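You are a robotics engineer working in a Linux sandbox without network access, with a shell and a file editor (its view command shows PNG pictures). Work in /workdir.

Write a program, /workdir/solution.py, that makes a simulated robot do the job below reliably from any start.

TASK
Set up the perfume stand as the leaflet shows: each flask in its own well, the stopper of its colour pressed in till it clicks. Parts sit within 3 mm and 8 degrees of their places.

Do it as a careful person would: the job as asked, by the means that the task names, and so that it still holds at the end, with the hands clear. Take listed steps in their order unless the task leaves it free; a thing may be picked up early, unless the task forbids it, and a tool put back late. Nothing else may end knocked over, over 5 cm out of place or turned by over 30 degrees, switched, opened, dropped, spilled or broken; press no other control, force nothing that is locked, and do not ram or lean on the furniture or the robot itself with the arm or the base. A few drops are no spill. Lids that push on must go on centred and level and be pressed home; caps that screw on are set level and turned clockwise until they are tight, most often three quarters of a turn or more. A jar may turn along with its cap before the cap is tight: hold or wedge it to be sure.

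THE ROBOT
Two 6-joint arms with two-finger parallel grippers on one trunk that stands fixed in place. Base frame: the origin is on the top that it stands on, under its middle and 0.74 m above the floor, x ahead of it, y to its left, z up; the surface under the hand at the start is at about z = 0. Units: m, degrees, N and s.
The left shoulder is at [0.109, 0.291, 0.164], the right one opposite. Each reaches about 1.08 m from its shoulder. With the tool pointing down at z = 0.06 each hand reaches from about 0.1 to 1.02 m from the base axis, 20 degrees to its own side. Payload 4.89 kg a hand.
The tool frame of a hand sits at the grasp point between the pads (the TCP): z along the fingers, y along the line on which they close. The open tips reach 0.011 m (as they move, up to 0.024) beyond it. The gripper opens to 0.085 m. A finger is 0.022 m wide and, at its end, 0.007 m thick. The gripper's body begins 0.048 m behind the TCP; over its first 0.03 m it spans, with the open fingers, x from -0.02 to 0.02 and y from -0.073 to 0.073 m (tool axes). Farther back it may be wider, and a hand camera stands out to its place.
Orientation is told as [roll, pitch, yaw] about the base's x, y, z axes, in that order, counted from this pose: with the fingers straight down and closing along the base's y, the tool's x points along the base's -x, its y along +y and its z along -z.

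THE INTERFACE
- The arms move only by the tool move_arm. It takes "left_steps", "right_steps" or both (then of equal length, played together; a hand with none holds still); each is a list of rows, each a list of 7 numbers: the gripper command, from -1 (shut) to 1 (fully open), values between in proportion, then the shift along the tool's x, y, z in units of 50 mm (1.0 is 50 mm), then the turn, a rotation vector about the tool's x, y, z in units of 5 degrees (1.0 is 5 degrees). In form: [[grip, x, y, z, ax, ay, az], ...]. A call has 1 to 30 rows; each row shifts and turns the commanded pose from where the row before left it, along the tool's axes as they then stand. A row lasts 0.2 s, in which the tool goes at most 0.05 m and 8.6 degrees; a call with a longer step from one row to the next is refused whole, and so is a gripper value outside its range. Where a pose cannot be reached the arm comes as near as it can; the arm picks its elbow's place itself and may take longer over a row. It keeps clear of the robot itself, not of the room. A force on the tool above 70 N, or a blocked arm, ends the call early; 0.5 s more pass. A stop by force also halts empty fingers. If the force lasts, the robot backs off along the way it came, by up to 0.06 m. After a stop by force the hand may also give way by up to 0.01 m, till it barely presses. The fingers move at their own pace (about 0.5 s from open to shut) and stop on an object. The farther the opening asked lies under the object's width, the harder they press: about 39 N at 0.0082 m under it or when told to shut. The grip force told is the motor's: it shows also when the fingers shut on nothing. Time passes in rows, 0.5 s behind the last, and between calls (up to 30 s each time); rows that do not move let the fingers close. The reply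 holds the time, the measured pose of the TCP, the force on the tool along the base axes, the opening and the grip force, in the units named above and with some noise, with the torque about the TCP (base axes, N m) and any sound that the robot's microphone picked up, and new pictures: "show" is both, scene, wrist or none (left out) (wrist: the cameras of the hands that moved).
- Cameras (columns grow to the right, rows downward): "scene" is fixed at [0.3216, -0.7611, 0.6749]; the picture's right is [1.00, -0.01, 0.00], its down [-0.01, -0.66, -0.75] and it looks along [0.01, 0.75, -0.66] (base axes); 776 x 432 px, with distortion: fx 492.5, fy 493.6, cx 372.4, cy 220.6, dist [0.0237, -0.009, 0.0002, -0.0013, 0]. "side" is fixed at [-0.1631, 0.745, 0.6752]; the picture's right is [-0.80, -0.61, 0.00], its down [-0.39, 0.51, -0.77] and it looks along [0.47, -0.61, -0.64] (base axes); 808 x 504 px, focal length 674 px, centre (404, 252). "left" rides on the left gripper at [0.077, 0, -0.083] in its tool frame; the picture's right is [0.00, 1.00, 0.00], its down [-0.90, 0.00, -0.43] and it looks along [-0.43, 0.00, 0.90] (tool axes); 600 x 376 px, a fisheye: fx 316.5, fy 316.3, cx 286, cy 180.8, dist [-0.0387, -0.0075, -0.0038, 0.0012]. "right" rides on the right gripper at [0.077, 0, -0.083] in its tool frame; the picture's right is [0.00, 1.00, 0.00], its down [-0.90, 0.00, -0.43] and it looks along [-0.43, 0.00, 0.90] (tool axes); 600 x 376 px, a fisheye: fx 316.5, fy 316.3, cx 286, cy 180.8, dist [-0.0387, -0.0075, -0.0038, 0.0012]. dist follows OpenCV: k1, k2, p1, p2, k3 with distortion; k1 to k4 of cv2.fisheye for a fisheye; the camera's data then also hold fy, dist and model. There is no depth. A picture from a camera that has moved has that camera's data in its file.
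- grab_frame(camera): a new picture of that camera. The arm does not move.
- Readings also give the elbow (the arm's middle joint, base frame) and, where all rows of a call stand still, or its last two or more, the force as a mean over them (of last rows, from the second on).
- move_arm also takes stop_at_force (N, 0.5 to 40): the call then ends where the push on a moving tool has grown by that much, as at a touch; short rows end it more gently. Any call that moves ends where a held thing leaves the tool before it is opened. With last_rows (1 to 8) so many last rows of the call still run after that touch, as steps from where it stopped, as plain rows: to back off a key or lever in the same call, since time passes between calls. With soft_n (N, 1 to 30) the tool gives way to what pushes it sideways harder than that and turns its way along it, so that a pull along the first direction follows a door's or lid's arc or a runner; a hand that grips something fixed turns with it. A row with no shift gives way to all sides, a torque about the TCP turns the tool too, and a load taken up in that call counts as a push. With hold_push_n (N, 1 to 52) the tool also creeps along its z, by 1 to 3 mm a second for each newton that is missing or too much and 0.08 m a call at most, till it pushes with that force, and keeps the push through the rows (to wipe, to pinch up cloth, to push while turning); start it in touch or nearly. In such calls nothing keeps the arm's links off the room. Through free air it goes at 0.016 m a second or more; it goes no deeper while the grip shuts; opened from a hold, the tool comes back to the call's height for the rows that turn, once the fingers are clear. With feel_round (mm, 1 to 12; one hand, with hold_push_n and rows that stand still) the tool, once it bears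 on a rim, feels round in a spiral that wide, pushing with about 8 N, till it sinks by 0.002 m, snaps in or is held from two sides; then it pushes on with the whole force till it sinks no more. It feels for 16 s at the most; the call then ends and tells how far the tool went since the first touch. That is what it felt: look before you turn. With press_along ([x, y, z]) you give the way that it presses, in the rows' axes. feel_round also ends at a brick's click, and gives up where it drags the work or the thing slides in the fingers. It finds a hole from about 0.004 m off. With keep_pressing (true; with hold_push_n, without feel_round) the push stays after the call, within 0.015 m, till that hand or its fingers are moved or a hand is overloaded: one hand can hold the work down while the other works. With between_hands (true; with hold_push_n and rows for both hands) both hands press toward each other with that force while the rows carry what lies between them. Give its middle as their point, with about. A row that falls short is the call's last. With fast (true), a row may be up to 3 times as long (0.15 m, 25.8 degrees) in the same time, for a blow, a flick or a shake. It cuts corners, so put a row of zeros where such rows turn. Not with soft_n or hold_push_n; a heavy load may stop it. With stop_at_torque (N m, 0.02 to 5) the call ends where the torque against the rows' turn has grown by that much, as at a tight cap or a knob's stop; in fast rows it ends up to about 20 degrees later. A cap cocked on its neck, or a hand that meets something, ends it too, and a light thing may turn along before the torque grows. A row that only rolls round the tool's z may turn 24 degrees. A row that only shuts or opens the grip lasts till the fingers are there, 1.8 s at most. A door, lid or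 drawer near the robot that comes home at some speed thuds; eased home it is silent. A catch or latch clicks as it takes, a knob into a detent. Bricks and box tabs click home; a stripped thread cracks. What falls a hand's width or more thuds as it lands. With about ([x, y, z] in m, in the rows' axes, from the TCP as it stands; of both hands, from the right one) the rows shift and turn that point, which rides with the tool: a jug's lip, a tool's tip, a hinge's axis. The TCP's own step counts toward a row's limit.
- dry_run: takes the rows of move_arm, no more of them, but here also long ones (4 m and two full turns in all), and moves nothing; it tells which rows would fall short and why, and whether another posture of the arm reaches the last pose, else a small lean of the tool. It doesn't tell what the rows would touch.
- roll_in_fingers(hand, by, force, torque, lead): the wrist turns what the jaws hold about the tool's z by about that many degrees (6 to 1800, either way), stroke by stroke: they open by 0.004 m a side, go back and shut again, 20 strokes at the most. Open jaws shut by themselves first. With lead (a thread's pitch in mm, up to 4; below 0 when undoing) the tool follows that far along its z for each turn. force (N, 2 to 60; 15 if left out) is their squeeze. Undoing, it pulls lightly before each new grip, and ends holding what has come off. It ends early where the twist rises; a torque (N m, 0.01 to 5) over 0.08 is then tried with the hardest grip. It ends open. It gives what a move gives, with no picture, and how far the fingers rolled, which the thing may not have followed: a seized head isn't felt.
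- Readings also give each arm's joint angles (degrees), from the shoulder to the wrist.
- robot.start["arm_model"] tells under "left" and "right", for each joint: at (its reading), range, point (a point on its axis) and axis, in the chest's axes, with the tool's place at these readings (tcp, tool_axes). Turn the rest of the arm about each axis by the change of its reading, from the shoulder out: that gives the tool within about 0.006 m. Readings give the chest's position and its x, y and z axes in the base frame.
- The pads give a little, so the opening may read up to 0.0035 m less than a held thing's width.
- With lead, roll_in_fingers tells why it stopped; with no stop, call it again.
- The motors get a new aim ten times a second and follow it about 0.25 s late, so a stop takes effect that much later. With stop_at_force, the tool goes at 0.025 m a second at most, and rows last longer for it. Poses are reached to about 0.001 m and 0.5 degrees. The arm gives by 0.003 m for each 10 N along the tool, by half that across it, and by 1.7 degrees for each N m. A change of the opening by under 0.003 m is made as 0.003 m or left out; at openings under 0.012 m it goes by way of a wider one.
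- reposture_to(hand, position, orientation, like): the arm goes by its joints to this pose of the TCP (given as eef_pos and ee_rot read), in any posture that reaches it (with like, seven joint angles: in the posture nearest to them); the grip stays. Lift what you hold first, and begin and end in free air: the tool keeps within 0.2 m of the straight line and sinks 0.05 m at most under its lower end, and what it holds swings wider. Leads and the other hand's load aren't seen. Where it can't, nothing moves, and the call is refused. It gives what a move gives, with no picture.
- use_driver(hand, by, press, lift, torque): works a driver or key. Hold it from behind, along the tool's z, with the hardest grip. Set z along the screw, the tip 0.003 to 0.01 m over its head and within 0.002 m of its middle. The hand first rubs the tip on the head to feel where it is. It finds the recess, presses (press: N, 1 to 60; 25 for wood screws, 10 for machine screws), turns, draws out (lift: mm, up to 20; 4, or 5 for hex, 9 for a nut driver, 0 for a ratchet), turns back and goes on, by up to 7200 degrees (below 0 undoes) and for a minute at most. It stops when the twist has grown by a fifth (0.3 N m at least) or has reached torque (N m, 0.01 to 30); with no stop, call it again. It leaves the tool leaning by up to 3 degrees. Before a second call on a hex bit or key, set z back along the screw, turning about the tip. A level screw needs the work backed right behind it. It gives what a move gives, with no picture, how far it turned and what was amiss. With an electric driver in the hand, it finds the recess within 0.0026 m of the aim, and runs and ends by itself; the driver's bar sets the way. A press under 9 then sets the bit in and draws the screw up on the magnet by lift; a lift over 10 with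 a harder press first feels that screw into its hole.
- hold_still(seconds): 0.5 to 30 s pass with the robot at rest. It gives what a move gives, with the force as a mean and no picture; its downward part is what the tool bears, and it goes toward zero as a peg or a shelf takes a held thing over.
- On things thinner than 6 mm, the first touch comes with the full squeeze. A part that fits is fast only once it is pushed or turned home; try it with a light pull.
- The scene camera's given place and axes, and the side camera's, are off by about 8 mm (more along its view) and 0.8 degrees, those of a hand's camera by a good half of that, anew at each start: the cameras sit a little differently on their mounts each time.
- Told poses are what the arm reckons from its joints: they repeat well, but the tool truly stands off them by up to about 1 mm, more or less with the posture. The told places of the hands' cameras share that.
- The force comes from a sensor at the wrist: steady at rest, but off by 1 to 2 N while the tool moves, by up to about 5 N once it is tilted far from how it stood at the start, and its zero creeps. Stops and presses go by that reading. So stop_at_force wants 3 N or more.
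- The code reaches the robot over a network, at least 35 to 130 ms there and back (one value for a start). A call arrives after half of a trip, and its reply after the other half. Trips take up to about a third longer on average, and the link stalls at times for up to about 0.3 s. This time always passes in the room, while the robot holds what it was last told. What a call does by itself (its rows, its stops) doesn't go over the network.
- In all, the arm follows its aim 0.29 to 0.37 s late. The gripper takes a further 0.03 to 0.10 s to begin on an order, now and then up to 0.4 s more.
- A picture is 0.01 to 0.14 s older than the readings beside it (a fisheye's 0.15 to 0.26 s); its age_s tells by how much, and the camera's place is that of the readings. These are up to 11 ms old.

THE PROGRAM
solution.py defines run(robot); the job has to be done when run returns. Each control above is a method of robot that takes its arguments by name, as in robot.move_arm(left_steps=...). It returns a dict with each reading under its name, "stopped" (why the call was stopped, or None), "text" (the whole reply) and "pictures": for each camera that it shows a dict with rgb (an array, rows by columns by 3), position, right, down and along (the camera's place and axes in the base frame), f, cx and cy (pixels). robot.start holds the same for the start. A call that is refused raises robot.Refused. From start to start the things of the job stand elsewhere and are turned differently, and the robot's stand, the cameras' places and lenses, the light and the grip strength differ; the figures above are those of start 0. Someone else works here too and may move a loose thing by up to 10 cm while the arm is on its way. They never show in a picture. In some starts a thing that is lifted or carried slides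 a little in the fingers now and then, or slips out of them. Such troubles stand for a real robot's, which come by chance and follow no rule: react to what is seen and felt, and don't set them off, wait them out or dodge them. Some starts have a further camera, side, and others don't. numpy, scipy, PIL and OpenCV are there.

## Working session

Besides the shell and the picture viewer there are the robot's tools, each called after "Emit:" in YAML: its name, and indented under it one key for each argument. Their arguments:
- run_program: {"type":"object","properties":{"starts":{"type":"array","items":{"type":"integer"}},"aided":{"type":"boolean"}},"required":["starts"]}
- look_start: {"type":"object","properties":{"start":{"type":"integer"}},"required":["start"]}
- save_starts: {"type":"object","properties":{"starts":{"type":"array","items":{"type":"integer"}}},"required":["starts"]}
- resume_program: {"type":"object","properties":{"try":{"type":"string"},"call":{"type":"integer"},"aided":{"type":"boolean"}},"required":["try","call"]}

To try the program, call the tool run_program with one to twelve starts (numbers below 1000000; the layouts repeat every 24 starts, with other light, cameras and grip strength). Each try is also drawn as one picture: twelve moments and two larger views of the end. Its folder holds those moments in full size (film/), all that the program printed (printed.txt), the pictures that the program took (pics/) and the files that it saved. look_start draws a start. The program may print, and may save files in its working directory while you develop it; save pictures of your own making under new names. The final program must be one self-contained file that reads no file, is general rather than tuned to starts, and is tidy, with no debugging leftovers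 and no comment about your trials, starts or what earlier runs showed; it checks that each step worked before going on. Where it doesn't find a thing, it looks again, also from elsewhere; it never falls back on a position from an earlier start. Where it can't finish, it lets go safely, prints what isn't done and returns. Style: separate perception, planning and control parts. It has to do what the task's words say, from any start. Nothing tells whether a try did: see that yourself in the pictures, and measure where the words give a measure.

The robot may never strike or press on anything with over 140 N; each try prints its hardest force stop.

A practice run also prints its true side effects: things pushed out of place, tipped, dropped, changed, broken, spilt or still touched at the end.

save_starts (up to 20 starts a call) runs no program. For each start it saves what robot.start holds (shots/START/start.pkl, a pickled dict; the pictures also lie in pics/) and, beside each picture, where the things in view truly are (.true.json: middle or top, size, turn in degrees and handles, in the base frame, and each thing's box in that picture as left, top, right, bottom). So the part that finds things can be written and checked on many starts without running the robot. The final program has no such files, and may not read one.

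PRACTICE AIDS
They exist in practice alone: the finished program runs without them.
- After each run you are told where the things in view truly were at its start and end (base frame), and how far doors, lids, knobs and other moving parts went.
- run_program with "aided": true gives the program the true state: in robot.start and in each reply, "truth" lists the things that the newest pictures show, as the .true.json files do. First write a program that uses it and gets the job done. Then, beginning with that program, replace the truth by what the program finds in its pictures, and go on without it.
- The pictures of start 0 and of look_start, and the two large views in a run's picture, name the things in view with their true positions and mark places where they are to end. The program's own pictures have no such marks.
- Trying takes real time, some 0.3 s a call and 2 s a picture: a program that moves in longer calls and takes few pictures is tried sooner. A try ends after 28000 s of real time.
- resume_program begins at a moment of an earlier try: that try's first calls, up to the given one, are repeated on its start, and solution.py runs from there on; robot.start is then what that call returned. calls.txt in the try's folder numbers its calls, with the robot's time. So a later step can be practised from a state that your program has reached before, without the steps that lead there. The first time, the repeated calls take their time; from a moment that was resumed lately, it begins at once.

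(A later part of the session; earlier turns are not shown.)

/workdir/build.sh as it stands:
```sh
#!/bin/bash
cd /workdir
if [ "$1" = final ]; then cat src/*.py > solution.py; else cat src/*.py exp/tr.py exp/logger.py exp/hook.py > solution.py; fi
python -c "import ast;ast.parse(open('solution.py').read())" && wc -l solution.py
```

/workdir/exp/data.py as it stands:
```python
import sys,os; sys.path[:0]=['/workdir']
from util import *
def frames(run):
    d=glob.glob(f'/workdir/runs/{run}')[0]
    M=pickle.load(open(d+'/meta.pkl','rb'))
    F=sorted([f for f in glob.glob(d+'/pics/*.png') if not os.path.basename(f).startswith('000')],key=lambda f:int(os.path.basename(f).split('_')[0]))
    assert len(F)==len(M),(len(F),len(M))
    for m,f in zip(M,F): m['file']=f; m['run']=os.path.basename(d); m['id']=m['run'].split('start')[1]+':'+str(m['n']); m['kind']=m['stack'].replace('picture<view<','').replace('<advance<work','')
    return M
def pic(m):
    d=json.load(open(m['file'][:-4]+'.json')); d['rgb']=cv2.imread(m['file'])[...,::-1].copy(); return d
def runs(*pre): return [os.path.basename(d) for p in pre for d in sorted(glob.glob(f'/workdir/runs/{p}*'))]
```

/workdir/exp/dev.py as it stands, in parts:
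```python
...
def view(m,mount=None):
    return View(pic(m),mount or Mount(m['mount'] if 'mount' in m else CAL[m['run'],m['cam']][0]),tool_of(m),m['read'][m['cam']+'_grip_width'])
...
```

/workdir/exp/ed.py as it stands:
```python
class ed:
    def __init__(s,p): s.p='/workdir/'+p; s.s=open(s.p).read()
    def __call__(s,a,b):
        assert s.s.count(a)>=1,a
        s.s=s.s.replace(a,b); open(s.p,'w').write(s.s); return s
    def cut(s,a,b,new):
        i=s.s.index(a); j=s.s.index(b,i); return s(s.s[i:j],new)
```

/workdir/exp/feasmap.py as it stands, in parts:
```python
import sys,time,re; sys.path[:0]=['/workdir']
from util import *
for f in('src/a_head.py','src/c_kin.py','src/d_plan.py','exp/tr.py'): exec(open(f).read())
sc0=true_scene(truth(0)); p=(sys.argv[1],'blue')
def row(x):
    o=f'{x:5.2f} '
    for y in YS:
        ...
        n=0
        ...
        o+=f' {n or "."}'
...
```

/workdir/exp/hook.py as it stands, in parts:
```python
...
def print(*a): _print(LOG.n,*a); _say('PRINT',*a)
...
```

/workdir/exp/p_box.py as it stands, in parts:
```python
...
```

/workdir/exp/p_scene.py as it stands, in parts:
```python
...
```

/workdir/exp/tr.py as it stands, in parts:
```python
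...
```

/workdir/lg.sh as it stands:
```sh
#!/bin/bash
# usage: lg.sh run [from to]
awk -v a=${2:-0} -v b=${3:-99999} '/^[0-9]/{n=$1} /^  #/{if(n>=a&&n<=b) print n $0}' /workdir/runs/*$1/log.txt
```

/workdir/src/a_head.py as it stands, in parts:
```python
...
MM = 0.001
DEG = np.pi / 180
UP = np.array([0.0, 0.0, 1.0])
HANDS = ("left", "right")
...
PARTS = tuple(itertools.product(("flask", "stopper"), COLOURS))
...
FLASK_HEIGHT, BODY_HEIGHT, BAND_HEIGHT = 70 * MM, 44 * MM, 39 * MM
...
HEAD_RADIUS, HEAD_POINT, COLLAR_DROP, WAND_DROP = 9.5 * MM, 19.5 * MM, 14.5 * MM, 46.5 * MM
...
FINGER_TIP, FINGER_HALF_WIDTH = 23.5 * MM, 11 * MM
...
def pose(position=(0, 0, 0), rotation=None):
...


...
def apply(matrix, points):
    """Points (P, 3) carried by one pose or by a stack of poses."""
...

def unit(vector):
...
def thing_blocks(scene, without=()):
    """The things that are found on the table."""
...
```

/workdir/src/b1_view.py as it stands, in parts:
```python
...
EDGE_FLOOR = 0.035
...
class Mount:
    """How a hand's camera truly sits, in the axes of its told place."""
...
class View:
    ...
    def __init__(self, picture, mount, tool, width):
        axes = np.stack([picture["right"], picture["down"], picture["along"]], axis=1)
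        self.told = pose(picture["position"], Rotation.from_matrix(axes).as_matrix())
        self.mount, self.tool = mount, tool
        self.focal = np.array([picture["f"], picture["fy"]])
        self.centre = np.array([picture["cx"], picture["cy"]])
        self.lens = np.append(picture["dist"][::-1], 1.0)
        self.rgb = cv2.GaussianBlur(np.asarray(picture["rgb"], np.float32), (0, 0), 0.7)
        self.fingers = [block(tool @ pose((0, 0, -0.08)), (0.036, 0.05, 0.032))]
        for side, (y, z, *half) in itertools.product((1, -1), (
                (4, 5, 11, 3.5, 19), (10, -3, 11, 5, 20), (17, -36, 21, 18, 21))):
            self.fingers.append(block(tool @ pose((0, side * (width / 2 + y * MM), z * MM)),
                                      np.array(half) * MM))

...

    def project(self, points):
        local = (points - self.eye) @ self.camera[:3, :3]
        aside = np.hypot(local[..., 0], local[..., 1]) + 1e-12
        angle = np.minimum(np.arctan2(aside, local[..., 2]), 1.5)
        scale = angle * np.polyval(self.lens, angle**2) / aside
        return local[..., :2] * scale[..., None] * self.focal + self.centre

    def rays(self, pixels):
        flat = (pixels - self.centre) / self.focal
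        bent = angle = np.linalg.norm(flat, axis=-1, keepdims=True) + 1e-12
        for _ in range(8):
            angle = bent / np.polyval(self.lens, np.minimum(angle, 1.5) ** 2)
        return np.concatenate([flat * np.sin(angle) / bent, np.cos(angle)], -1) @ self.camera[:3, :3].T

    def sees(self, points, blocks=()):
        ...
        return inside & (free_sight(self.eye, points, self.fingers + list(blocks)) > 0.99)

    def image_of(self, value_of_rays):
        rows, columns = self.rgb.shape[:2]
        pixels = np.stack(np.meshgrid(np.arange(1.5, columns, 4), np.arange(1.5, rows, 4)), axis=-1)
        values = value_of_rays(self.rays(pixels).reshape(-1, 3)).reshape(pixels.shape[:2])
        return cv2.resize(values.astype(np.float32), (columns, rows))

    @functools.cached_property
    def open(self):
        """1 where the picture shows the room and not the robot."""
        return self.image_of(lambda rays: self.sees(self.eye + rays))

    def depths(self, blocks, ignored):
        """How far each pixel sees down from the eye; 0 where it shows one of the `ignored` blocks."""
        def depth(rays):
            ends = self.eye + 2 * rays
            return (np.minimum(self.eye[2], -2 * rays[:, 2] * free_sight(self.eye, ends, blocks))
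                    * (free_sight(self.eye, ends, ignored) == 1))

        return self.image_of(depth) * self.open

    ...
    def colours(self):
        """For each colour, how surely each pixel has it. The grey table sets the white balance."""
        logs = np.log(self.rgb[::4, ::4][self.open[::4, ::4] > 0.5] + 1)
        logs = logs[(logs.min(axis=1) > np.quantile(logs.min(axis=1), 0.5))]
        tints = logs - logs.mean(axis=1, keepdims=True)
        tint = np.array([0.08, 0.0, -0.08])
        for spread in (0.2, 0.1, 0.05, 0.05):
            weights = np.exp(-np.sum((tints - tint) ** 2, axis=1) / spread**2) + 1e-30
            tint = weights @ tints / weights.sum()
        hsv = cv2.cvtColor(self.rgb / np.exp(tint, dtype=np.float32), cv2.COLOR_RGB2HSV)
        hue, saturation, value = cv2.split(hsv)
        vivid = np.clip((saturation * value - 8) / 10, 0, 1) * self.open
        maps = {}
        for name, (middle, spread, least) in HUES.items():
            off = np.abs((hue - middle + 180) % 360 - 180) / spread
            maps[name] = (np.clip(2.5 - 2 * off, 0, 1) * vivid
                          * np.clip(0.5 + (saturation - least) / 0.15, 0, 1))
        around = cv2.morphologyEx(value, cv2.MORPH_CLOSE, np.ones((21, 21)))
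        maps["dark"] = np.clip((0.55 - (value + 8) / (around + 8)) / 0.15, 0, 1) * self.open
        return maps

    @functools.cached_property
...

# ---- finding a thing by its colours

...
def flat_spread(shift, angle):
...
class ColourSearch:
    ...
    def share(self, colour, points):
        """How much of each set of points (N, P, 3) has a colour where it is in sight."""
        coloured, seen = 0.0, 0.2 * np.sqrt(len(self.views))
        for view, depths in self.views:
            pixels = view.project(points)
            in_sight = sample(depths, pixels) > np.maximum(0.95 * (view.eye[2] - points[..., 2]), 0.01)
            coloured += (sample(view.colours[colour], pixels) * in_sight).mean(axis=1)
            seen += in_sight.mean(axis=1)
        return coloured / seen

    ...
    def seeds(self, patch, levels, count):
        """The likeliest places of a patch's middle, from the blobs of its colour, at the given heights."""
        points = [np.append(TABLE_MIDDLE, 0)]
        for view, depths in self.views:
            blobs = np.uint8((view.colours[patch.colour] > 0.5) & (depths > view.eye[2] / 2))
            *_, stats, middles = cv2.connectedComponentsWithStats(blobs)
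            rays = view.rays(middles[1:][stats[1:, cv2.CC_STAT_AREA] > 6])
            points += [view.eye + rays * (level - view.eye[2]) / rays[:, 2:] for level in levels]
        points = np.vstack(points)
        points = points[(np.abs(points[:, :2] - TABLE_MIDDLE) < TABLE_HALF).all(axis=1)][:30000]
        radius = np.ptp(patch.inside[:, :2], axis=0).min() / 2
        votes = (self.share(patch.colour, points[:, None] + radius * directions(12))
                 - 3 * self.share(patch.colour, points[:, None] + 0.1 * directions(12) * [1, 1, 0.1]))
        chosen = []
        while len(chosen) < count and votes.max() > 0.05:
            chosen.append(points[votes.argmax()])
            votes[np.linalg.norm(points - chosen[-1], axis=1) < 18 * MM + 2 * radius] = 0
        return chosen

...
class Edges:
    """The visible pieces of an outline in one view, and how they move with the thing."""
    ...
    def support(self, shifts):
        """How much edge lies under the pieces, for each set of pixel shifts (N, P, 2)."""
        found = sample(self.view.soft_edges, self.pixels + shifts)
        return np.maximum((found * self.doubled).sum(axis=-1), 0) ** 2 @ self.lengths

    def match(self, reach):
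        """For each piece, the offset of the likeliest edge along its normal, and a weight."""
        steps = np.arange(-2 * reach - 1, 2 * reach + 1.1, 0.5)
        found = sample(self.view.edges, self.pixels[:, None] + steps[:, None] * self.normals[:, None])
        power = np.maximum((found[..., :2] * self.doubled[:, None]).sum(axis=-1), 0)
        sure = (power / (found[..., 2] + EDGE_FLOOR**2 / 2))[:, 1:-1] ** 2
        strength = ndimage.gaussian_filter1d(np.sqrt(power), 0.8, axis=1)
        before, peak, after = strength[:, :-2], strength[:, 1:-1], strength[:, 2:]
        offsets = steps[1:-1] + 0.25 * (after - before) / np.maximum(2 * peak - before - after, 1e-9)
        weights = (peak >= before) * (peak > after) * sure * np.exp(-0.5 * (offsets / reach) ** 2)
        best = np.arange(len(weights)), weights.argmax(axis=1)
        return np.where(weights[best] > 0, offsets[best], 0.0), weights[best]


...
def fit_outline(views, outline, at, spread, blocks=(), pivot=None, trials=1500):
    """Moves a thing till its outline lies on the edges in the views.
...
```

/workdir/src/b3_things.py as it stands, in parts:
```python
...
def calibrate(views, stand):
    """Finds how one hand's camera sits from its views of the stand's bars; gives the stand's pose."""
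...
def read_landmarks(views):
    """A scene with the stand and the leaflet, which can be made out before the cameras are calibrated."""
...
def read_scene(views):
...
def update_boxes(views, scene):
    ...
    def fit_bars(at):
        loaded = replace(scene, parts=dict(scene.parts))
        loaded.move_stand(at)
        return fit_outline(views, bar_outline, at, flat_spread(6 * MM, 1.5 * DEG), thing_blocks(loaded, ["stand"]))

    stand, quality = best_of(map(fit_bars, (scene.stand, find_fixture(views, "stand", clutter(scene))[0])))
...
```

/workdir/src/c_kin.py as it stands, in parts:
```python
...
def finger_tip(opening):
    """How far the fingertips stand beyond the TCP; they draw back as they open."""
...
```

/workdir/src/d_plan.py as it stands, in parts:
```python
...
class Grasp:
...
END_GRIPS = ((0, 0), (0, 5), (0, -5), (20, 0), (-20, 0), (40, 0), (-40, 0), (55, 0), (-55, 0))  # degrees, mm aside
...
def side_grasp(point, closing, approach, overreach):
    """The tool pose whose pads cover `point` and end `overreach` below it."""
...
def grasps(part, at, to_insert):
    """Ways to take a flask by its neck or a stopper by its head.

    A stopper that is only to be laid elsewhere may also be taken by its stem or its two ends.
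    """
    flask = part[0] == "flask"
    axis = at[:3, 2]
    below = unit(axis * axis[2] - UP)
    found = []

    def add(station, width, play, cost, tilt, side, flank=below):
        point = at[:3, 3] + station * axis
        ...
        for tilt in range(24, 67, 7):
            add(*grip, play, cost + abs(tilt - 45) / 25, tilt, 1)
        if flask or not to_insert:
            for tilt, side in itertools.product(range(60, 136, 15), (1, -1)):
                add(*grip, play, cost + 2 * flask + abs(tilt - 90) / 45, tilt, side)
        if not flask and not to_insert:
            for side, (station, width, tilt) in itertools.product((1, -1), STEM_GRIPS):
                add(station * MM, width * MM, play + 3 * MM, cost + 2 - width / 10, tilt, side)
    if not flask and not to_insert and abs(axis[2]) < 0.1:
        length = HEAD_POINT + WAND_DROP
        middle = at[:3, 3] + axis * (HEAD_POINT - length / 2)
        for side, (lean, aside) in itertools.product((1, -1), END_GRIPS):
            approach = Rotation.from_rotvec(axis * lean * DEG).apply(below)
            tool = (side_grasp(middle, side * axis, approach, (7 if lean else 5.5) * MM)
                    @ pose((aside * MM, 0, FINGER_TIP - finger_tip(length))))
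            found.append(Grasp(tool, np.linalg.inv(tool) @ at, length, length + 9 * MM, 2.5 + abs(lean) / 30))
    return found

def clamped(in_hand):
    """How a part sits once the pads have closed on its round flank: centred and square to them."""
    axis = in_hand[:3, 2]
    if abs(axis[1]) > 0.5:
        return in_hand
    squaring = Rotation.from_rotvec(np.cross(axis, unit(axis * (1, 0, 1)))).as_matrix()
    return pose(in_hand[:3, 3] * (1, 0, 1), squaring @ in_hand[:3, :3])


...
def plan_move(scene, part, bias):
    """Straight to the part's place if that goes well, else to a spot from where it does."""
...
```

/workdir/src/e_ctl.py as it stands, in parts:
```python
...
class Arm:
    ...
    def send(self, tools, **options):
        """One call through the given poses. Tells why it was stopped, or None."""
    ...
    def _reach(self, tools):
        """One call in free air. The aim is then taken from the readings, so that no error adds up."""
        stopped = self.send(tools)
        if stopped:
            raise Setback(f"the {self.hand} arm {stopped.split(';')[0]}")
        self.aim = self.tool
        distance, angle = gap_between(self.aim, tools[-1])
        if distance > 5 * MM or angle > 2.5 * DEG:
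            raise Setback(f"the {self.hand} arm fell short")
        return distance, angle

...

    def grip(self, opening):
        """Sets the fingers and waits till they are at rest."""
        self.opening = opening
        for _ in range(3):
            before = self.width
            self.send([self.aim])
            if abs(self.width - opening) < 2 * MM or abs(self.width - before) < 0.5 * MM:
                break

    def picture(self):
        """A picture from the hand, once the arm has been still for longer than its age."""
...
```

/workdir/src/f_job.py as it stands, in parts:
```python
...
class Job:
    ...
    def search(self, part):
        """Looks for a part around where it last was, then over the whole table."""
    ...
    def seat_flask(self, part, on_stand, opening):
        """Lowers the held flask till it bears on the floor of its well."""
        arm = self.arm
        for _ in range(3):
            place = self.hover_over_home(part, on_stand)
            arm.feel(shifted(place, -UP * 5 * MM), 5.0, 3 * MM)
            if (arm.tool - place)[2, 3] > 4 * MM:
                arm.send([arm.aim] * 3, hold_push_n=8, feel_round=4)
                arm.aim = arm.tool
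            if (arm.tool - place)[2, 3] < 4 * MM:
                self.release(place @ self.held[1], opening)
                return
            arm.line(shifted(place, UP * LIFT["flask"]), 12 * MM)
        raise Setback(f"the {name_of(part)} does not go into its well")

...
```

```bash
cd /workdir && export OMP_NUM_THREADS=1 && python - <<'E'
exec(open('/workdir/exp/ed.py').read())
e=ed('src/d_plan.py')
e.cut('    if not flask and not to_insert and abs(axis[2]) < 0.1:','def clamped','''    return found if to_insert or abs(axis[2]) > 0.1 else found + end_grasps(part, at)


def end_grasps(part, at):
    """Ways to take a lying part by its two ends."""
    low, high = (0.0, FLASK_HEIGHT) if part[0] == "flask" else (-WAND_DROP, HEAD_POINT)
    axis, length, found = at[:3, 2], high - low, []
    middle = at[:3, 3] + axis * (low + high) / 2
    for side, (lean, aside) in itertools.product((1, -1), END_GRIPS):
        approach = Rotation.from_rotvec(axis * lean * DEG).apply(unit(axis * axis[2] - UP))
        tool = (side_grasp(middle, side * axis, approach, (7 if lean else 5.5) * MM)
                @ pose((aside * MM, 0, FINGER_TIP - finger_tip(length))))
        found.append(Grasp(tool, np.linalg.inv(tool) @ at, length, length + 9 * MM, 2.5 + abs(lean) / 30))
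    return found


''')
e("A stopper that is only to be laid elsewhere may also be taken by its stem or its two ends.","A lying part that is only to be laid elsewhere may also be taken by its ends, or by its stem.")
e=ed('src/e_ctl.py')
e("if distance > 5 * MM or angle > 2.5 * DEG","if distance > 8 * MM or angle > 3 * DEG")
e('''    def grip(self, opening):''','''    def feel_round(self):
        """Lets a held part that bears on a rim find its hole."""
        self.send([self.aim] * 3, hold_push_n=8, feel_round=4)
        self.aim = self.tool

    def grip(self, opening):''')
ed('src/f_job.py')('''                arm.send([arm.aim] * 3, hold_push_n=8, feel_round=4)
                arm.aim = arm.tool
''','''                arm.feel_round()
''')
E
python exp/feasmap.py flask; ./build.sh
cat > exp/summ.py <<'E'
import sys,glob,re,numpy as np
for d in sorted(x for p in sys.argv[1:] for x in glob.glob(f'/workdir/runs/{p}*')):
    n=0; out=[]
    for l in open(d+'/log.txt'):
        if l[0].isdigit():
            n=int(l.split()[0])
            if 'feel_round' in l: out.append(f'{n} FR')
            h=re.search(r'w=\S+ (.*) \|',l)
            if h and h[1].strip() and not re.match(r'snap *$|stopped in row \d+ \(\w+ hand\): the force on the tool changed',h[1].strip()): out.append(f'{n} {h[1].strip()[:90]} {l.split("|")[1][:50]}')
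            continue
        q=re.search(r'q=\[?([\d.]+) *([\d.]*)',l); e=re.search(r'err \[([^]]*)\]',l)
        big=e and 'find_part' not in l and np.abs(eval(e[1])).max()>3.2
        low=q and max(float(q[1]),float(q[2] or 0))<0.36
        if ('None' in l or big or low or ('PRINT' in l and 'set up' not in l)): out.append(f'{n} {l[4:-1][:150]}')
    print(d.split('/')[-1]); [print('   ',o) for o in out]
E
```

```text
 0.02  . . . . 1 # # # # # . . . . . 1 # # # # 1 . . . . . # # # # # 8 8 8
 0.06  . . . . 1 # # # # # 1 . . . . . 3 # # 3 . . . . . 1 # # # # # 8 8 8
 0.10  . . . . . # # # # # . . . . . . . 2 2 . . . . . . . # # # # # 7 7 7
 0.14  . . . . . 3 # # # 3 . . . . . . . . . . . . . . . . 3 # # # 4 4 1 8
 0.18  . . . . . . . 1 . . . . . . . . . . . . . . . . . . . . 1 . . . 1 8
 0.22  . . . . . . . . . . . . . . . . . . . . . . . . . . . . . . . . 1 4
 0.26  . . . . . . . . . . . . . . . . . . . . . . . . . . . . . . . . . 3
 0.30  . . . . . . . . . . . . . . . . . . . . . . . . . . . . . . . . . 1
 0.34  . . . . . . . . . . . . . . . . . . . . . . . . . . . . . . . . . .
1953 solution.py
```

Emit:
run_program:
  starts: [46,52,53,54,55,56,57,58,59,60,61,62]
  aided: true

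```text
start 46: the simulator could not run this start; take another

start 52: the simulator could not run this start; take another

start 53: the simulator could not run this start; take another

start 54: the simulator could not run this start; take another

start 55: the simulator could not run this start; take another

start 56: the simulator could not run this start; take another

start 57: the program ran to its end; ended at 679 s after 420 calls; force stops 0; side effects: none; picture: runs/016_start57/film.png
truly, at the start (base frame, m): sandstone stand middle [0.31, -0.104, 0.018], turned -86.0 degrees; red flask middle [0.13, 0.091, 0.035], turned -44.0 degrees; orange flask middle [0.256, 0.086, 0.035], turned -11.0 degrees; green flask middle [0.435, -0.007, 0.035], turned -40.0 degrees; blue flask middle [0.168, 0.223, 0.035], turned -34.0 degrees; red stopper middle [0.401, -0.253, 0.01], turned -172.0 degrees; orange stopper middle [0.433, -0.179, 0.01], turned -104.0 degrees; green stopper middle [0.192, -0.203, 0.01], turned -39.0 degrees; blue stopper middle [0.184, -0.101, 0.01], turned 173.0 degrees; leaflet middle [0.613, -0.103, 0.133], turned -97.0 degrees; clay pot middle [0.66, 0.39, 0.046], turned -90.0 degrees; stopper rack middle [0.3, -0.43, 0.02], turned -90.0 degrees
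truly, at the end (base frame, m): sandstone stand middle [0.31, -0.105, 0.018], turned -86.0 degrees; red flask middle [0.311, 0.001, 0.054], turned -13.0 degrees; orange flask middle [0.316, -0.07, 0.054], turned 4.0 degrees; green flask middle [0.32, -0.139, 0.054], turned -86.0 degrees; blue flask middle [0.325, -0.209, 0.054], turned -87.0 degrees; red stopper middle [0.311, 0.001, 0.09], turned 56.0 degrees; orange stopper middle [0.316, -0.07, 0.09], turned 178.0 degrees; green stopper middle [0.32, -0.139, 0.09], turned 6.0 degrees; blue stopper middle [0.325, -0.209, 0.09], turned 178.0 degrees
152 Setback: the red flask is no longer where it was.
420 The perfume stand is set up.

start 58: the simulator could not run this start; take another

start 59: the simulator could not run this start; take another

start 60: the simulator could not run this start; take another

start 61: the program did not end by itself; ended at 131 s after 80 calls; force stops 0; side effects: none; picture: runs/016_start61/film.png
truly, at the start (base frame, m): sandstone stand middle [0.38, -0.048, 0.018], turned -87.0 degrees; red flask middle [0.214, 0.224, 0.035], turned -155.0 degrees; orange flask middle [0.247, -0.089, 0.035], turned -83.0 degrees; green flask middle [0.399, 0.17, 0.035], turned -106.0 degrees; blue flask middle [0.285, 0.342, 0.035], turned 102.0 degrees; red stopper middle [0.182, -0.149, 0.01], turned -121.0 degrees; orange stopper middle [0.24, -0.011, 0.01], turned -113.0 degrees; green stopper middle [0.279, -0.452, 0.01], turned 160.0 degrees; blue stopper middle [0.197, -0.326, 0.01], turned 69.0 degrees; leaflet middle [0.59, -0.027, 0.133], turned -99.0 degrees; clay pot middle [0.66, 0.44, 0.046], turned -90.0 degrees; clay pot middle [0.64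, -0.6, 0.046], turned -90.0 degrees
truly, at the end (base frame, m): sandstone stand middle [0.38, -0.048, 0.018], turned -87.0 degrees; red flask middle [0.214, 0.224, 0.035], turned -155.0 degrees; orange flask middle [0.247, -0.089, 0.035], turned -83.0 degrees; green flask middle [0.399, 0.17, 0.035], turned -106.0 degrees; blue flask middle [0.285, 0.342, 0.035], turned 102.0 degrees; red stopper middle [0.182, -0.149, 0.01], turned -121.0 degrees; orange stopper middle [0.24, -0.011, 0.01], turned -113.0 degrees; green stopper middle [0.279, -0.452, 0.01], turned 160.0 degrees; blue stopper middle [0.197, -0.326, 0.01], turned 69.0 degrees; leaflet middle [0.59, -0.027, 0.133], turned -99.0 degrees; stopper rack middle [0.242, -0.33, 0.02], turned -102.0 degrees

start 62: the simulator could not run this start; take another
```

```bash
cd /workdir; ls -d runs/016*; for d in runs/016*; do echo $d $(ls $d | tr '\n' ' ') $(tail -n1 $d/log.txt 2>/dev/null | cut -c1-100); done; cat runs/016_start61/printed.txt; free -m; cat /sys/fs/cgroup/memory.max /sys/fs/cgroup/memory.peak /sys/fs/cgroup/memory.events 2>/dev/null; df -h /workdir /tmp; du -sh runs; nproc
```

```text
runs/016_start46
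runs/016_start52
runs/016_start53
runs/016_start54
runs/016_start55
runs/016_start56
runs/016_start57
runs/016_start58
runs/016_start59
runs/016_start60
runs/016_start61
runs/016_start62
runs/016_start46 log.txt meta.pkl pics printed.txt solution.py # update_boxes q=0.76 [0.208, -0.133] err [-1.4, -0.5] -0.2 [0.32, -0.446] err [-2.8, 0.2] 0.5
runs/016_start52 log.txt meta.pkl pics printed.txt solution.py # update_boxes q=0.77 [0.306, 0.157] err [-0.3, -0.2] 0.3 [0.177, -0.24] err [-0.4, -0.1] 0.2
runs/016_start53 log.txt meta.pkl pics printed.txt solution.py 82 PIC left None picture<view<look<prepare<attempt<work<attempt
runs/016_start54 log.txt meta.pkl pics printed.txt solution.py # find_part blue stopper [0.49, 0.14, 0.11, 0.49, 0.03] [0.374, -0.168, 0.009] tilt 90 err [1.0, -
runs/016_start55 log.txt meta.pkl pics printed.txt solution.py # update_boxes q=0.65 [0.125, 0.079] err [0.4, 0.1] -0.2 [0.3, -0.23] err [-0.3, -0.0] 0.0
runs/016_start56 log.txt meta.pkl pics printed.txt solution.py # update_boxes q=0.74 [0.207, 0.041] err [0.1, 0.2] 0.1 [0.324, -0.266] err [-1.1, 0.5] -0.0
runs/016_start57 calls.txt film film.png log.txt meta.pkl pics printed.txt solution.py # PRINT The perfume stand is set up.
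runs/016_start58 log.txt meta.pkl pics printed.txt solution.py 81 PIC left None picture<view<look<prepare<attempt<work<attempt
runs/016_start59 log.txt meta.pkl pics printed.txt solution.py 83 PIC left None picture<view<look<prepare<attempt<work<attempt
runs/016_start60 log.txt meta.pkl pics printed.txt solution.py 83 PIC left None picture<view<look<prepare<attempt<work<attempt
runs/016_start61 calls.txt film film.png log.txt meta.pkl pics printed.txt solution.py # update_boxes q=0.76 [0.38, -0.048] err [-0.2, -0.3] -0.1 [0.242, -0.329] err [-0.1, 0.7] 0.1
runs/016_start62 log.txt meta.pkl pics printed.txt solution.py 80 PIC left None picture<view<look<prepare<attempt<work<attempt
               total        used        free      shared  buff/cache   available
Mem:            3984         323        3641          13         242        3660
Swap:              0           0           0
Filesystem      Size  Used Avail Use% Mounted on
/dev/vda        252G  2.8G   79G   4% /
/dev/vda        252G  2.8G   79G   4% /
1.2G	runs
2
```

```bash
cd /workdir && export OMP_NUM_THREADS=1 && cat > exp/p_mem.py <<'E'
exec(open('/workdir/exp/dev.py').read())
import resource
def mem(t): print(t,resource.getrusage(0).ru_maxrss//1024,'MB',round(time.process_time(),1),'s')
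M=frames('016_start57'); L=[m for m in M if 'prepare' in m['kind']]; mem('start')
mounts={h:Mount() for h in HANDS}
V=[view(m,mounts[m['cam']]) for m in L]; mem('views')
sc=read_landmarks(V[:10]); mem('landmarks')
for h in HANDS: calibrate([v for v in V if v.mount is mounts[h]],sc.stand)
mem('cal')
sc=read_scene(V); mem('scene')
for p in PARTS: plan_move(sc,p,lambda h,T:np.zeros(len(T)))
mem('plan')
E
python exp/p_mem.py
```

```text
start 96 MB 0.4 s
views 149 MB 0.6 s
landmarks 245 MB 1.7 s
cal 370 MB 3.8 s
scene 392 MB 33.1 s
plan 392 MB 33.8 s
```

```bash
cd /workdir && export OMP_NUM_THREADS=1 && python - <<'E'
exec(open('/workdir/exp/ed.py').read())
e=ed('src/b1_view.py')
e('''        self.lens = np.append(picture["dist"][::-1], 1.0)
        self.rgb = cv2.GaussianBlur(np.asarray(picture["rgb"], np.float32), (0, 0), 0.7)
''','''        self.lens = np.append(picture["dist"][::-1], 1.0)
        self.rgb = np.asarray(picture["rgb"], np.uint8)
''')
e.cut('    def project(self, points):','    def rays(','''    def smooth(self):
        return cv2.GaussianBlur(self.rgb.astype(np.float32), (0, 0), 0.7)

    def project(self, points):
        camera, lens, focal, centre = (item.astype(points.dtype)
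                                       for item in (self.camera, self.lens, self.focal, self.centre))
        x, y, z = np.tensordot(camera[:3, :3], points - camera[:3, 3], (0, -1))
        aside = np.sqrt(x * x + y * y) + 1e-12
        angle = np.minimum(np.arctan2(aside, z), 1.5)
        scale = angle * np.polyval(lens, angle**2) / aside
        return np.stack([x * scale * focal[0] + centre[0], y * scale * focal[1] + centre[1]], axis=-1)

''')
e.cut('    @functools.cached_property\n    def open','    def depths','''    @functools.cached_property
    def open(self):
        """Where the picture shows the room and not the hand."""
        return self.image_of(lambda rays: self.sees(self.eye + rays)) > 0.7

''')
e('''        """For each colour, how surely each pixel has it. The grey table sets the white balance."""
        logs = np.log(self.rgb[::4, ::4][self.open[::4, ::4] > 0.5] + 1)
''','''        """For each colour, how surely (0 to 255) each pixel has it. The table sets the white balance."""
        rgb = self.smooth()
        logs = np.log(rgb[::4, ::4][self.open[::4, ::4]] + 1)
''')
e("cv2.cvtColor(self.rgb / np.exp","cv2.cvtColor(rgb / np.exp")
e.cut('        return maps\n','# ---- finding a thing by its colours','''        return {name: np.uint8(255 * sureness) for name, sureness in maps.items()}


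@functools.lru_cache(maxsize=9)
def edge_map(view):
    """The squared colour gradient as a vector at twice its angle, and its strength."""
    rgb = view.smooth()
    level = 8 * (cv2.GaussianBlur(rgb, (0, 0), 4) + 15)
    slopes = [cv2.Sobel(rgb, cv2.CV_32F, *order) / level for order in ((1, 0), (0, 1))]
    dx, dy = (2 * slope - slope.mean(axis=2, keepdims=True) for slope in slopes)
    return np.stack([dx * dx - dy * dy, 2 * dx * dy, dx * dx + dy * dy], axis=-1).mean(axis=2)


@functools.lru_cache(maxsize=4)
def soft_edge_map(view):
    edges = edge_map(view)
    return cv2.GaussianBlur(edges[..., :2] / (edges[..., 2:] + EDGE_FLOOR**2), (0, 0), 1.2)


''')
e("self.view.soft_edges","soft_edge_map(self.view)")("self.view.edges","edge_map(self.view)")
e('''        coloured, seen = 0.0, 0.2 * np.sqrt(len(self.views))
''','''        points, coloured, seen = points.astype(np.float32), 0.0, 0.2 * np.sqrt(len(self.views))
''')
e("return coloured / seen","return coloured / seen / 255")
e("view.colours[patch.colour] > 0.5","view.colours[patch.colour] > 127")
e=ed('src/b3_things.py')
e('''        return fit_outline(views, bar_outline, at, flat_spread(6 * MM, 1.5 * DEG), thing_blocks(loaded, ["stand"]))
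''','''        best = sorted(views, key=lambda view: -Edges(view, bar_outline, at, ()).lengths.sum())[:4]
        return fit_outline(best, bar_outline, at, flat_spread(6 * MM, 1.5 * DEG), thing_blocks(loaded, ["stand"]))
''')
E
python exp/p_mem.py; rm -rf runs/016_start{46,52,53,54,55,56,58,59,60,61,62}; python exp/p_scene.py 014 015 016; python exp/p_box.py | awk '{printf "%s ",$5}'
```

```text
start 96 MB 0.4 s
views 111 MB 0.5 s
landmarks 163 MB 1.4 s
cal 223 MB 3.4 s
scene 231 MB 23.3 s
plan 231 MB 23.9 s
0.7 0.9 50.0 0.4 0.7 1.3 1.2 1.6 0.7 1.4 1.2 1.0 1.2 1.3 1.1 1.3 1.1 0.3 0.4 0.2 0.6 0.6 0.6 0.4 0.3 1.4 0.5 0.6 0.3 0.5 0.3 0.3 0.5 0.7 0.9 50.0 50.0 0.9 multiprocessing.pool.RemoteTraceback: 
"""
Traceback (most recent call last):
  File "/workdir/exp/p_scene.py", line 3, in one
    M=frames(r); L=[m for m in M if m['kind'].endswith('prepare')]; T=true_scene(L[-1]['T']); t=time.time()
                                                                                 ~^^^^
IndexError: list index out of range
"""

The above exception was the direct cause of the following exception:

Traceback (most recent call last):
  File "/workdir/exp/p_scene.py", line 12, in <module>
    for o in mp.Pool(2).imap(one,runs(*(sys.argv[1:] or ('012','013')))): print(o)
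             ~~~~~~~~~~~~~~~^^^^^^^^^^^^^^^^^^^^^^^^^^^^^^^^^^^^^^^^^^^^
IndexError: list index out of range
```

```bash
cd /workdir && export OMP_NUM_THREADS=1 && sed -i "s/m\['kind'\].endswith('prepare')/'prepare' in m['kind']/" exp/p_scene.py && python exp/p_scene.py 015 016; ./lg.sh 016_start57 140 185; ./build.sh
```

```text
44 1.2 p2 | sb 53/12 2 2 | sg 54/19 2 1 | so 52/20 0 1 | sr 54/6 1 1 | fb 34/9 1 0 | fg 43/8 1 0 | fo 48/13 3 0 | fr 22/2 3 0 21s
45 0.7 p2 | sb 44/10 2 2 | sg 45/19 0 1 | so 46/19 0 0 | sr 39/14 1 2 | fb 34/7 0 0 | fg 47/7 4 0 | fo 51/27 1 0 | fr 31/3 0 0 21s
46 3.0 p2 | sb 32/16 4 1 | sg 41/19 3 0 | so 39/18 4 10 | sr 27/12 2 4 | fb 39/15 3 0 | fg 42/0 1 0 | fo 41/25 2 0 | fr 37/6 3 0 20s
47 1.0 p2 | sb 54/15 1 1 | sg 45/21 1 0 | so 42/18 4 9 | sr 45/13 1 8 | fb 36/9 3 0 | fg 44/6 5 0 | fo 35/14 4 0 | fr 26/9 3 0 21s
48 0.9 p2 | sb 47/12 3 2 | sg 43/19 1 0 | so 50/18 1 1 | sr 48/15 0 2 | fb 38/5 1 0 | fg 43/17 0 0 | fo 39/25 1 0 | fr 33/0 4 0 19s
49 0.6 p2 | sb 51/16 2 2 | sg 55/16 2 2 | so 49/18 1 1 | sr 35/11 1 7 | fb 32/20 2 0 | fg 32/5 1 0 | fo 38/23 2 0 | fr 31/7 5 0 20s
50 0.7 p2 | sb 42/15 1 4 | sg 45/12 1 1 | so 39/21 1 0 | sr 44/10 1 1 | fb 33/21 5 0 | fg 42/5 1 0 | fo 44/16 3 0 | fr 27/11 3 0 20s
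51 0.9 p2 | sb 46/16 21 95 | sg 57/13 2 0 | so 38/22 2 1 | sr 50/13 1 0 | fb 39/10 1 0 | fg 48/18 3 0 | fo 53/24 2 0 | fr 33/4 2 0 21s
57 1.0 p2 | sb 46/16 1 1 | sg 53/15 0 0 | so 45/23 1 0 | sr 50/15 2 1 | fb 29/20 6 0 | fg 37/5 1 0 | fo 58/26 3 0 | fr 32/7 4 0 21s
143  # track_part orange flask v=1 q=[0.76 0.  ] [0.317, -0.069, 0.054] tilt 0 err [-0.4, -0.1, 0.0] dtilt 0
147  # track_part red flask v=1 q=[0.74 0.  ] [0.13, 0.092, 0.035] tilt 0 err [0.2, 1.1, 0.0] dtilt 0
152  # track_part red flask v=1 q=[0.02 0.  ] None true [0.049, 0.083, 0.035] tilt 0
152  # PRINT Setback: the red flask is no longer where it was.
171  # update_boxes q=0.71 [0.311, -0.104] err [0.6, -0.3] -0.3 [0.299, -0.429] err [-0.6, 0.8] -0.1
171  # find_part red flask [0.42, 0.45, 0.08, 0.18, 0.1] [0.047, 0.083, 0.035] tilt 0 err [-1.6, -0.1, 0.0] dtilt 0
175  # track_part red flask v=1 q=[0.79 0.  ] [0.049, 0.084, 0.035] tilt 0 err [0.3, 0.9, 0.0] dtilt 0
178  # track_part red flask v=1 q=[0.82 0.  ] [0.049, 0.084, 0.035] tilt 0 err [0.4, 0.8, 0.0] dtilt 0
182  # track_part red flask v=1 q=[0.54 0.  ] [0.05, 0.084, 0.035] tilt 0 err [0.7, 0.6, 0.0] dtilt 0
185  # track_part red flask v=1 q=[0.58 0.  ] [0.05, 0.083, 0.035] tilt 0 err [0.7, 0.2, 0.0] dtilt 0
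1964 solution.py
```

Emit:
run_program:
  starts: [46,52,53,54,55,56,58,59]
  aided: true

```text
start 46: the program ran to its end; ended at 743 s after 498 calls; force stops 0; side effects: none; picture: runs/017_start46/film.png
truly, at the start (base frame, m): sandstone stand middle [0.209, -0.132, 0.018], turned 25.0 degrees; red flask middle [0.323, 0.051, 0.035], turned 141.0 degrees; orange flask middle [0.081, 0.203, 0.035], turned -7.0 degrees; green flask middle [0.343, 0.174, 0.035], turned -16.0 degrees; blue flask middle [0.54, 0.11, 0.035], turned -90.0 degrees; red stopper middle [0.226, -0.527, 0.01], turned 81.0 degrees; orange stopper middle [0.391, -0.523, 0.01], turned 77.0 degrees; green stopper middle [0.351, -0.283, 0.01], turned 36.0 degrees; blue stopper middle [0.223, -0.473, 0.01], turned -57.0 degrees; leaflet middle [0.563, -0.21, 0.133], turned -92.0 degrees; brass pillar middle [0.28, -1.141, 0.051], turned -90.0 degrees; brass pillar middle [0.28, -1.187, 0.051], turned -90.0 degrees; clay pot middle [0.66, -0.93, 0.046], turned -90.0 degrees; brass pillar middle [0.28, -1.233, 0.051], turned -90.0 degrees; pillar rack middle [0.28, -1.21, 0.013], turned -90.0 degrees
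truly, at the end (base frame, m): sandstone stand middle [0.209, -0.132, 0.018], turned 25.0 degrees; red flask middle [0.11, -0.169, 0.054], turned 114.0 degrees; orange flask middle [0.174, -0.139, 0.054], turned -65.0 degrees; green flask middle [0.237, -0.11, 0.054], turned -36.0 degrees; blue flask middle [0.301, -0.081, 0.054], turned -155.0 degrees; red stopper middle [0.11, -0.169, 0.09], turned 176.0 degrees; orange stopper middle [0.174, -0.139, 0.09], turned 90.0 degrees; green stopper middle [0.237, -0.11, 0.09], turned 38.0 degrees; blue stopper middle [0.301, -0.081, 0.09], turned -78.0 degrees
387 Setback: the orange stopper is no longer where it was.
498 The perfume stand is set up.

start 52: the program ran to its end; ended at 802 s after 543 calls; force stops 0; side effects: none; picture: runs/017_start52/film.png
truly, at the start (base frame, m): sandstone stand middle [0.306, 0.157, 0.018], turned -97.0 degrees; red flask middle [0.26, 0.389, 0.035], turned 70.0 degrees; orange flask middle [0.097, 0.058, 0.035], turned -166.0 degrees; green flask middle [0.399, 0.492, 0.035], turned -160.0 degrees; blue flask middle [0.163, 0.101, 0.035], turned 108.0 degrees; red stopper middle [0.231, -0.285, 0.01], turned -97.0 degrees; orange stopper middle [0.236, -0.047, 0.01], turned -145.0 degrees; green stopper middle [0.411, -0.098, 0.01], turned -84.0 degrees; blue stopper middle [0.141, -0.264, 0.01], turned -75.0 degrees; leaflet middle [0.592, 0.027, 0.133], turned -89.0 degrees; clay pot middle [0.66, 0.59, 0.046], turned -90.0 degrees; clay pot middle [0.64, -0.45, 0.046], turned -90.0 degrees
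truly, at the end (base frame, m): sandstone stand middle [0.306, 0.157, 0.018], turned -97.0 degrees; red flask middle [0.326, 0.26, 0.054], turned 60.0 degrees; orange flask middle [0.318, 0.19, 0.054], turned -97.0 degrees; green flask middle [0.31, 0.121, 0.054], turned 143.0 degrees; blue flask middle [0.301, 0.051, 0.054], turned 83.0 degrees; red stopper middle [0.326, 0.26, 0.09], turned 79.0 degrees; orange stopper middle [0.318, 0.19, 0.09], turned -36.0 degrees; green stopper middle [0.31, 0.121, 0.09], turned -36.0 degrees; blue stopper middle [0.301, 0.051, 0.09], turned 104.0 degrees
314 Setback: no hand can take the red stopper.
323 Setback: no hand can take the red stopper.
331 Setback: no hand can take the red stopper.
339 Setback: no hand can take the red stopper.
347 Setback: no hand can take the blue stopper.
356 Setback: no hand can take the blue stopper.
365 Setback: no hand can take the blue stopper.
374 Setback: no hand can take the blue stopper.
543 The perfume stand is set up.

start 53: the program ran to its end; ended at 649 s after 440 calls; force stops 0; side effects: none; picture: runs/017_start53/film.png
truly, at the start (base frame, m): sandstone stand middle [0.3, 0.02, 0.018], turned -90.0 degrees; red flask middle [0.281, 0.25, 0.035], turned -53.0 degrees; orange flask middle [0.4, 0.282, 0.035], turned -56.0 degrees; green flask middle [0.428, 0.461, 0.035], turned -69.0 degrees; blue flask middle [0.206, -0.005, 0.035], turned -35.0 degrees; red stopper middle [0.192, -0.275, 0.01], turned -34.0 degrees; orange stopper middle [0.228, -0.086, 0.01], turned 91.0 degrees; green stopper middle [0.213, -0.193, 0.01], turned -17.0 degrees; blue stopper middle [0.401, 0.032, 0.01], turned -1.0 degrees; leaflet middle [0.601, 0.071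, 0.133], turned -80.0 degrees; clay pot middle [0.66, 0.54, 0.046], turned -90.0 degrees; stopper rack middle [0.3, -0.28, 0.02], turned -90.0 degrees
truly, at the end (base frame, m): sandstone stand middle [0.3, 0.02, 0.018], turned -90.0 degrees; red flask middle [0.308, 0.125, 0.054], turned -78.0 degrees; orange flask middle [0.308, 0.055, 0.054], turned -90.0 degrees; green flask middle [0.308, -0.015, 0.054], turned -150.0 degrees; blue flask middle [0.308, -0.085, 0.054], turned -90.0 degrees; red stopper middle [0.308, 0.125, 0.09], turned 46.0 degrees; orange stopper middle [0.308, 0.055, 0.09], turned 167.0 degrees; green stopper middle [0.308, -0.015, 0.09], turned 36.0 degrees; blue stopper middle [0.308, -0.085, 0.09], turned -136.0 degrees
440 The perfume stand is set up.

start 54: the program ran to its end; ended at 596 s after 416 calls; force stops 0; side effects: none; picture: runs/017_start54/film.png
truly, at the start (base frame, m): sandstone stand middle [0.279, 0.071, 0.018], turned -169.0 degrees; red flask middle [0.171, 0.312, 0.035], turned 4.0 degrees; orange flask middle [0.387, 0.219, 0.035], turned -109.0 degrees; green flask middle [0.246, 0.318, 0.035], turned 57.0 degrees; blue flask middle [0.223, 0.187, 0.035], turned 162.0 degrees; red stopper middle [0.359, -0.081, 0.01], turned -80.0 degrees; orange stopper middle [0.199, -0.26, 0.01], turned 94.0 degrees; green stopper middle [0.399, -0.077, 0.01], turned -99.0 degrees; blue stopper middle [0.373, -0.168, 0.01], turned -40.0 degrees; clay pot middle [0.66, 0.59, 0.046], turned -90.0 degrees; clay pot middle [0.64, -0.45, 0.046], turned -90.0 degrees; leaflet middle [0.616, 0.066, 0.133], turned -85.0 degrees
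truly, at the end (base frame, m): sandstone stand middle [0.279, 0.071, 0.018], turned -169.0 degrees; red flask middle [0.384, 0.082, 0.054], turned -21.0 degrees; orange flask middle [0.315, 0.07, 0.054], turned -170.0 degrees; green flask middle [0.247, 0.057, 0.054], turned 71.0 degrees; blue flask middle [0.177, 0.044, 0.054], turned -170.0 degrees; red stopper middle [0.384, 0.082, 0.09], turned -103.0 degrees; orange stopper middle [0.315, 0.07, 0.09], turned -102.0 degrees; green stopper middle [0.247, 0.057, 0.09], turned -26.0 degrees; blue stopper middle [0.177, 0.044, 0.09], turned -42.0 degrees
416 The perfume stand is set up.

start 55: the program ran to its end; ended at 749 s after 490 calls; force stops 0; side effects: none; picture: runs/017_start55/film.png
truly, at the start (base frame, m): sandstone stand middle [0.125, 0.079, 0.018], turned 90.0 degrees; red flask middle [0.205, 0.274, 0.035], turned -64.0 degrees; orange flask middle [0.302, 0.399, 0.035], turned -25.0 degrees; green flask middle [0.339, 0.488, 0.035], turned -168.0 degrees; blue flask middle [0.396, 0.336, 0.035], turned -132.0 degrees; red stopper middle [0.404, -0.044, 0.01], turned 52.0 degrees; orange stopper middle [0.401, -0.182, 0.01], turned -110.0 degrees; green stopper middle [0.364, -0.158, 0.01], turned -67.0 degrees; blue stopper middle [0.228, -0.359, 0.01], turned 62.0 degrees; leaflet middle [0.572, 0.006, 0.133], turned -84.0 degrees; clay pot middle [0.66, 0.59, 0.046], turned -90.0 degrees; stopper rack middle [0.3, -0.23, 0.02], turned -90.0 degrees
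truly, at the end (base frame, m): sandstone stand middle [0.125, 0.079, 0.018], turned 90.0 degrees; red flask middle [0.117, -0.025, 0.054], turned -72.0 degrees; orange flask middle [0.117, 0.045, 0.054], turned -91.0 degrees; green flask middle [0.117, 0.114, 0.054], turned 88.0 degrees; blue flask middle [0.118, 0.184, 0.054], turned 89.0 degrees; red stopper middle [0.117, -0.025, 0.09], turned -23.0 degrees; orange stopper middle [0.117, 0.045, 0.09], turned -2.0 degrees; green stopper middle [0.117, 0.114, 0.09], turned 20.0 degrees; blue stopper middle [0.118, 0.184, 0.09], turned 173.0 degrees
274 Setback: the right arm stopped in row 27 (right hand): the held thing left the tool.
490 The perfume stand is set up.

start 56: the program ran to its end; ended at 685 s after 451 calls; force stops 0; side effects: none; picture: runs/017_start56/film.png
truly, at the start (base frame, m): sandstone stand middle [0.207, 0.041, 0.018], turned -67.0 degrees; red flask middle [0.378, 0.283, 0.035], turned 100.0 degrees; orange flask middle [0.35, 0.088, 0.035], turned -14.0 degrees; green flask middle [0.295, 0.481, 0.035], turned -96.0 degrees; blue flask middle [0.351, 0.389, 0.035], turned -56.0 degrees; red stopper middle [0.209, -0.29, 0.01], turned -39.0 degrees; orange stopper middle [0.389, -0.241, 0.01], turned 38.0 degrees; green stopper middle [0.383, -0.281, 0.01], turned 18.0 degrees; blue stopper middle [0.444, -0.049, 0.01], turned -119.0 degrees; clay pot middle [0.66, 0.59, 0.046], turned -90.0 degrees; leaflet middle [0.601, 0.136, 0.133], turned -94.0 degrees; stopper rack middle [0.325, -0.267, 0.02], turned -107.0 degrees; clay pot middle [0.64, -0.45, 0.046], turned -90.0 degrees
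truly, at the end (base frame, m): sandstone stand middle [0.207, 0.041, 0.018], turned -67.0 degrees; red flask middle [0.173, 0.141, 0.054], turned 52.0 degrees; orange flask middle [0.201, 0.077, 0.054], turned -67.0 degrees; green flask middle [0.228, 0.012, 0.054], turned 173.0 degrees; blue flask middle [0.256, -0.053, 0.054], turned -66.0 degrees; red stopper middle [0.173, 0.141, 0.09], turned 42.0 degrees; orange stopper middle [0.201, 0.077, 0.09], turned 54.0 degrees; green stopper middle [0.228, 0.012, 0.09], turned 15.0 degrees; blue stopper middle [0.256, -0.053, 0.09], turned 72.0 degrees
451 The perfume stand is set up.

start 58: the program ran to its end; ended at 798 s after 523 calls; force stops 0; side effects: none; picture: runs/017_start58/film.png
truly, at the start (base frame, m): sandstone stand middle [0.272, 0.023, 0.018], turned -125.0 degrees; red flask middle [0.19, 0.241, 0.035], turned 35.0 degrees; orange flask middle [0.287, 0.319, 0.035], turned -162.0 degrees; green flask middle [0.459, 0.321, 0.035], turned 160.0 degrees; blue flask middle [0.435, -0.009, 0.035], turned 100.0 degrees; red stopper middle [0.413, -0.23, 0.01], turned 7.0 degrees; orange stopper middle [0.207, -0.324, 0.01], turned 54.0 degrees; green stopper middle [0.369, -0.279, 0.01], turned 8.0 degrees; blue stopper middle [0.351, -0.222, 0.009], turned -31.0 degrees; leaflet middle [0.569, -0.022, 0.133], turned -88.0 degrees; clay pot middle [0.64, -0.5, 0.046], turned -90.0 degrees; stopper rack middle [0.286, -0.31, 0.02], turned -92.0 degrees
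truly, at the end (base frame, m): sandstone stand middle [0.272, 0.023, 0.018], turned -125.0 degrees; red flask middle [0.34, 0.104, 0.054], turned 30.0 degrees; orange flask middle [0.299, 0.047, 0.054], turned 145.0 degrees; green flask middle [0.258, -0.01, 0.054], turned 115.0 degrees; blue flask middle [0.218, -0.067, 0.054], turned 55.0 degrees; red stopper middle [0.34, 0.104, 0.09], turned 42.0 degrees; orange stopper middle [0.299, 0.047, 0.09], turned 2.0 degrees; green stopper middle [0.258, -0.01, 0.09], turned 33.0 degrees; blue stopper middle [0.218, -0.067, 0.09], turned -16.0 degrees
96 Setback: the left arm stopped in row 4 (left hand): the held thing left the tool.
440 Setback: the right arm stopped in row 6 (right hand): the held thing left the tool.
523 The perfume stand is set up.

start 59: the program ran to its end; ended at 621 s after 416 calls; force stops 0; side effects: none; picture: runs/017_start59/film.png
truly, at the start (base frame, m): sandstone stand middle [0.335, 0.118, 0.018], turned 71.0 degrees; red flask middle [0.126, 0.139, 0.035], turned 32.0 degrees; orange flask middle [0.225, 0.433, 0.035], turned -41.0 degrees; green flask middle [0.352, 0.37, 0.035], turned -49.0 degrees; blue flask middle [0.139, 0.282, 0.035], turned -161.0 degrees; red stopper middle [0.407, -0.114, 0.01], turned 38.0 degrees; orange stopper middle [0.308, -0.343, 0.01], turned -5.0 degrees; green stopper middle [0.165, -0.029, 0.01], turned 153.0 degrees; blue stopper middle [0.191, 0.051, 0.01], turned 50.0 degrees; leaflet middle [0.594, 0.124, 0.133], turned -96.0 degrees; clay pot middle [0.66, 0.59, 0.046], turned -90.0 degrees; stopper rack middle [0.341, -0.189, 0.02], turned -94.0 degrees
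truly, at the end (base frame, m): sandstone stand middle [0.335, 0.118, 0.018], turned 72.0 degrees; red flask middle [0.294, 0.021, 0.054], turned 31.0 degrees; orange flask middle [0.316, 0.087, 0.054], turned -18.0 degrees; green flask middle [0.338, 0.154, 0.054], turned -109.0 degrees; blue flask middle [0.36, 0.22, 0.054], turned -109.0 degrees; red stopper middle [0.294, 0.021, 0.09], turned -136.0 degrees; orange stopper middle [0.316, 0.087, 0.09], turned -99.0 degrees; green stopper middle [0.338, 0.154, 0.09], turned -171.0 degrees; blue stopper middle [0.36, 0.22, 0.09], turned 85.0 degrees
416 The perfume stand is set up.
```

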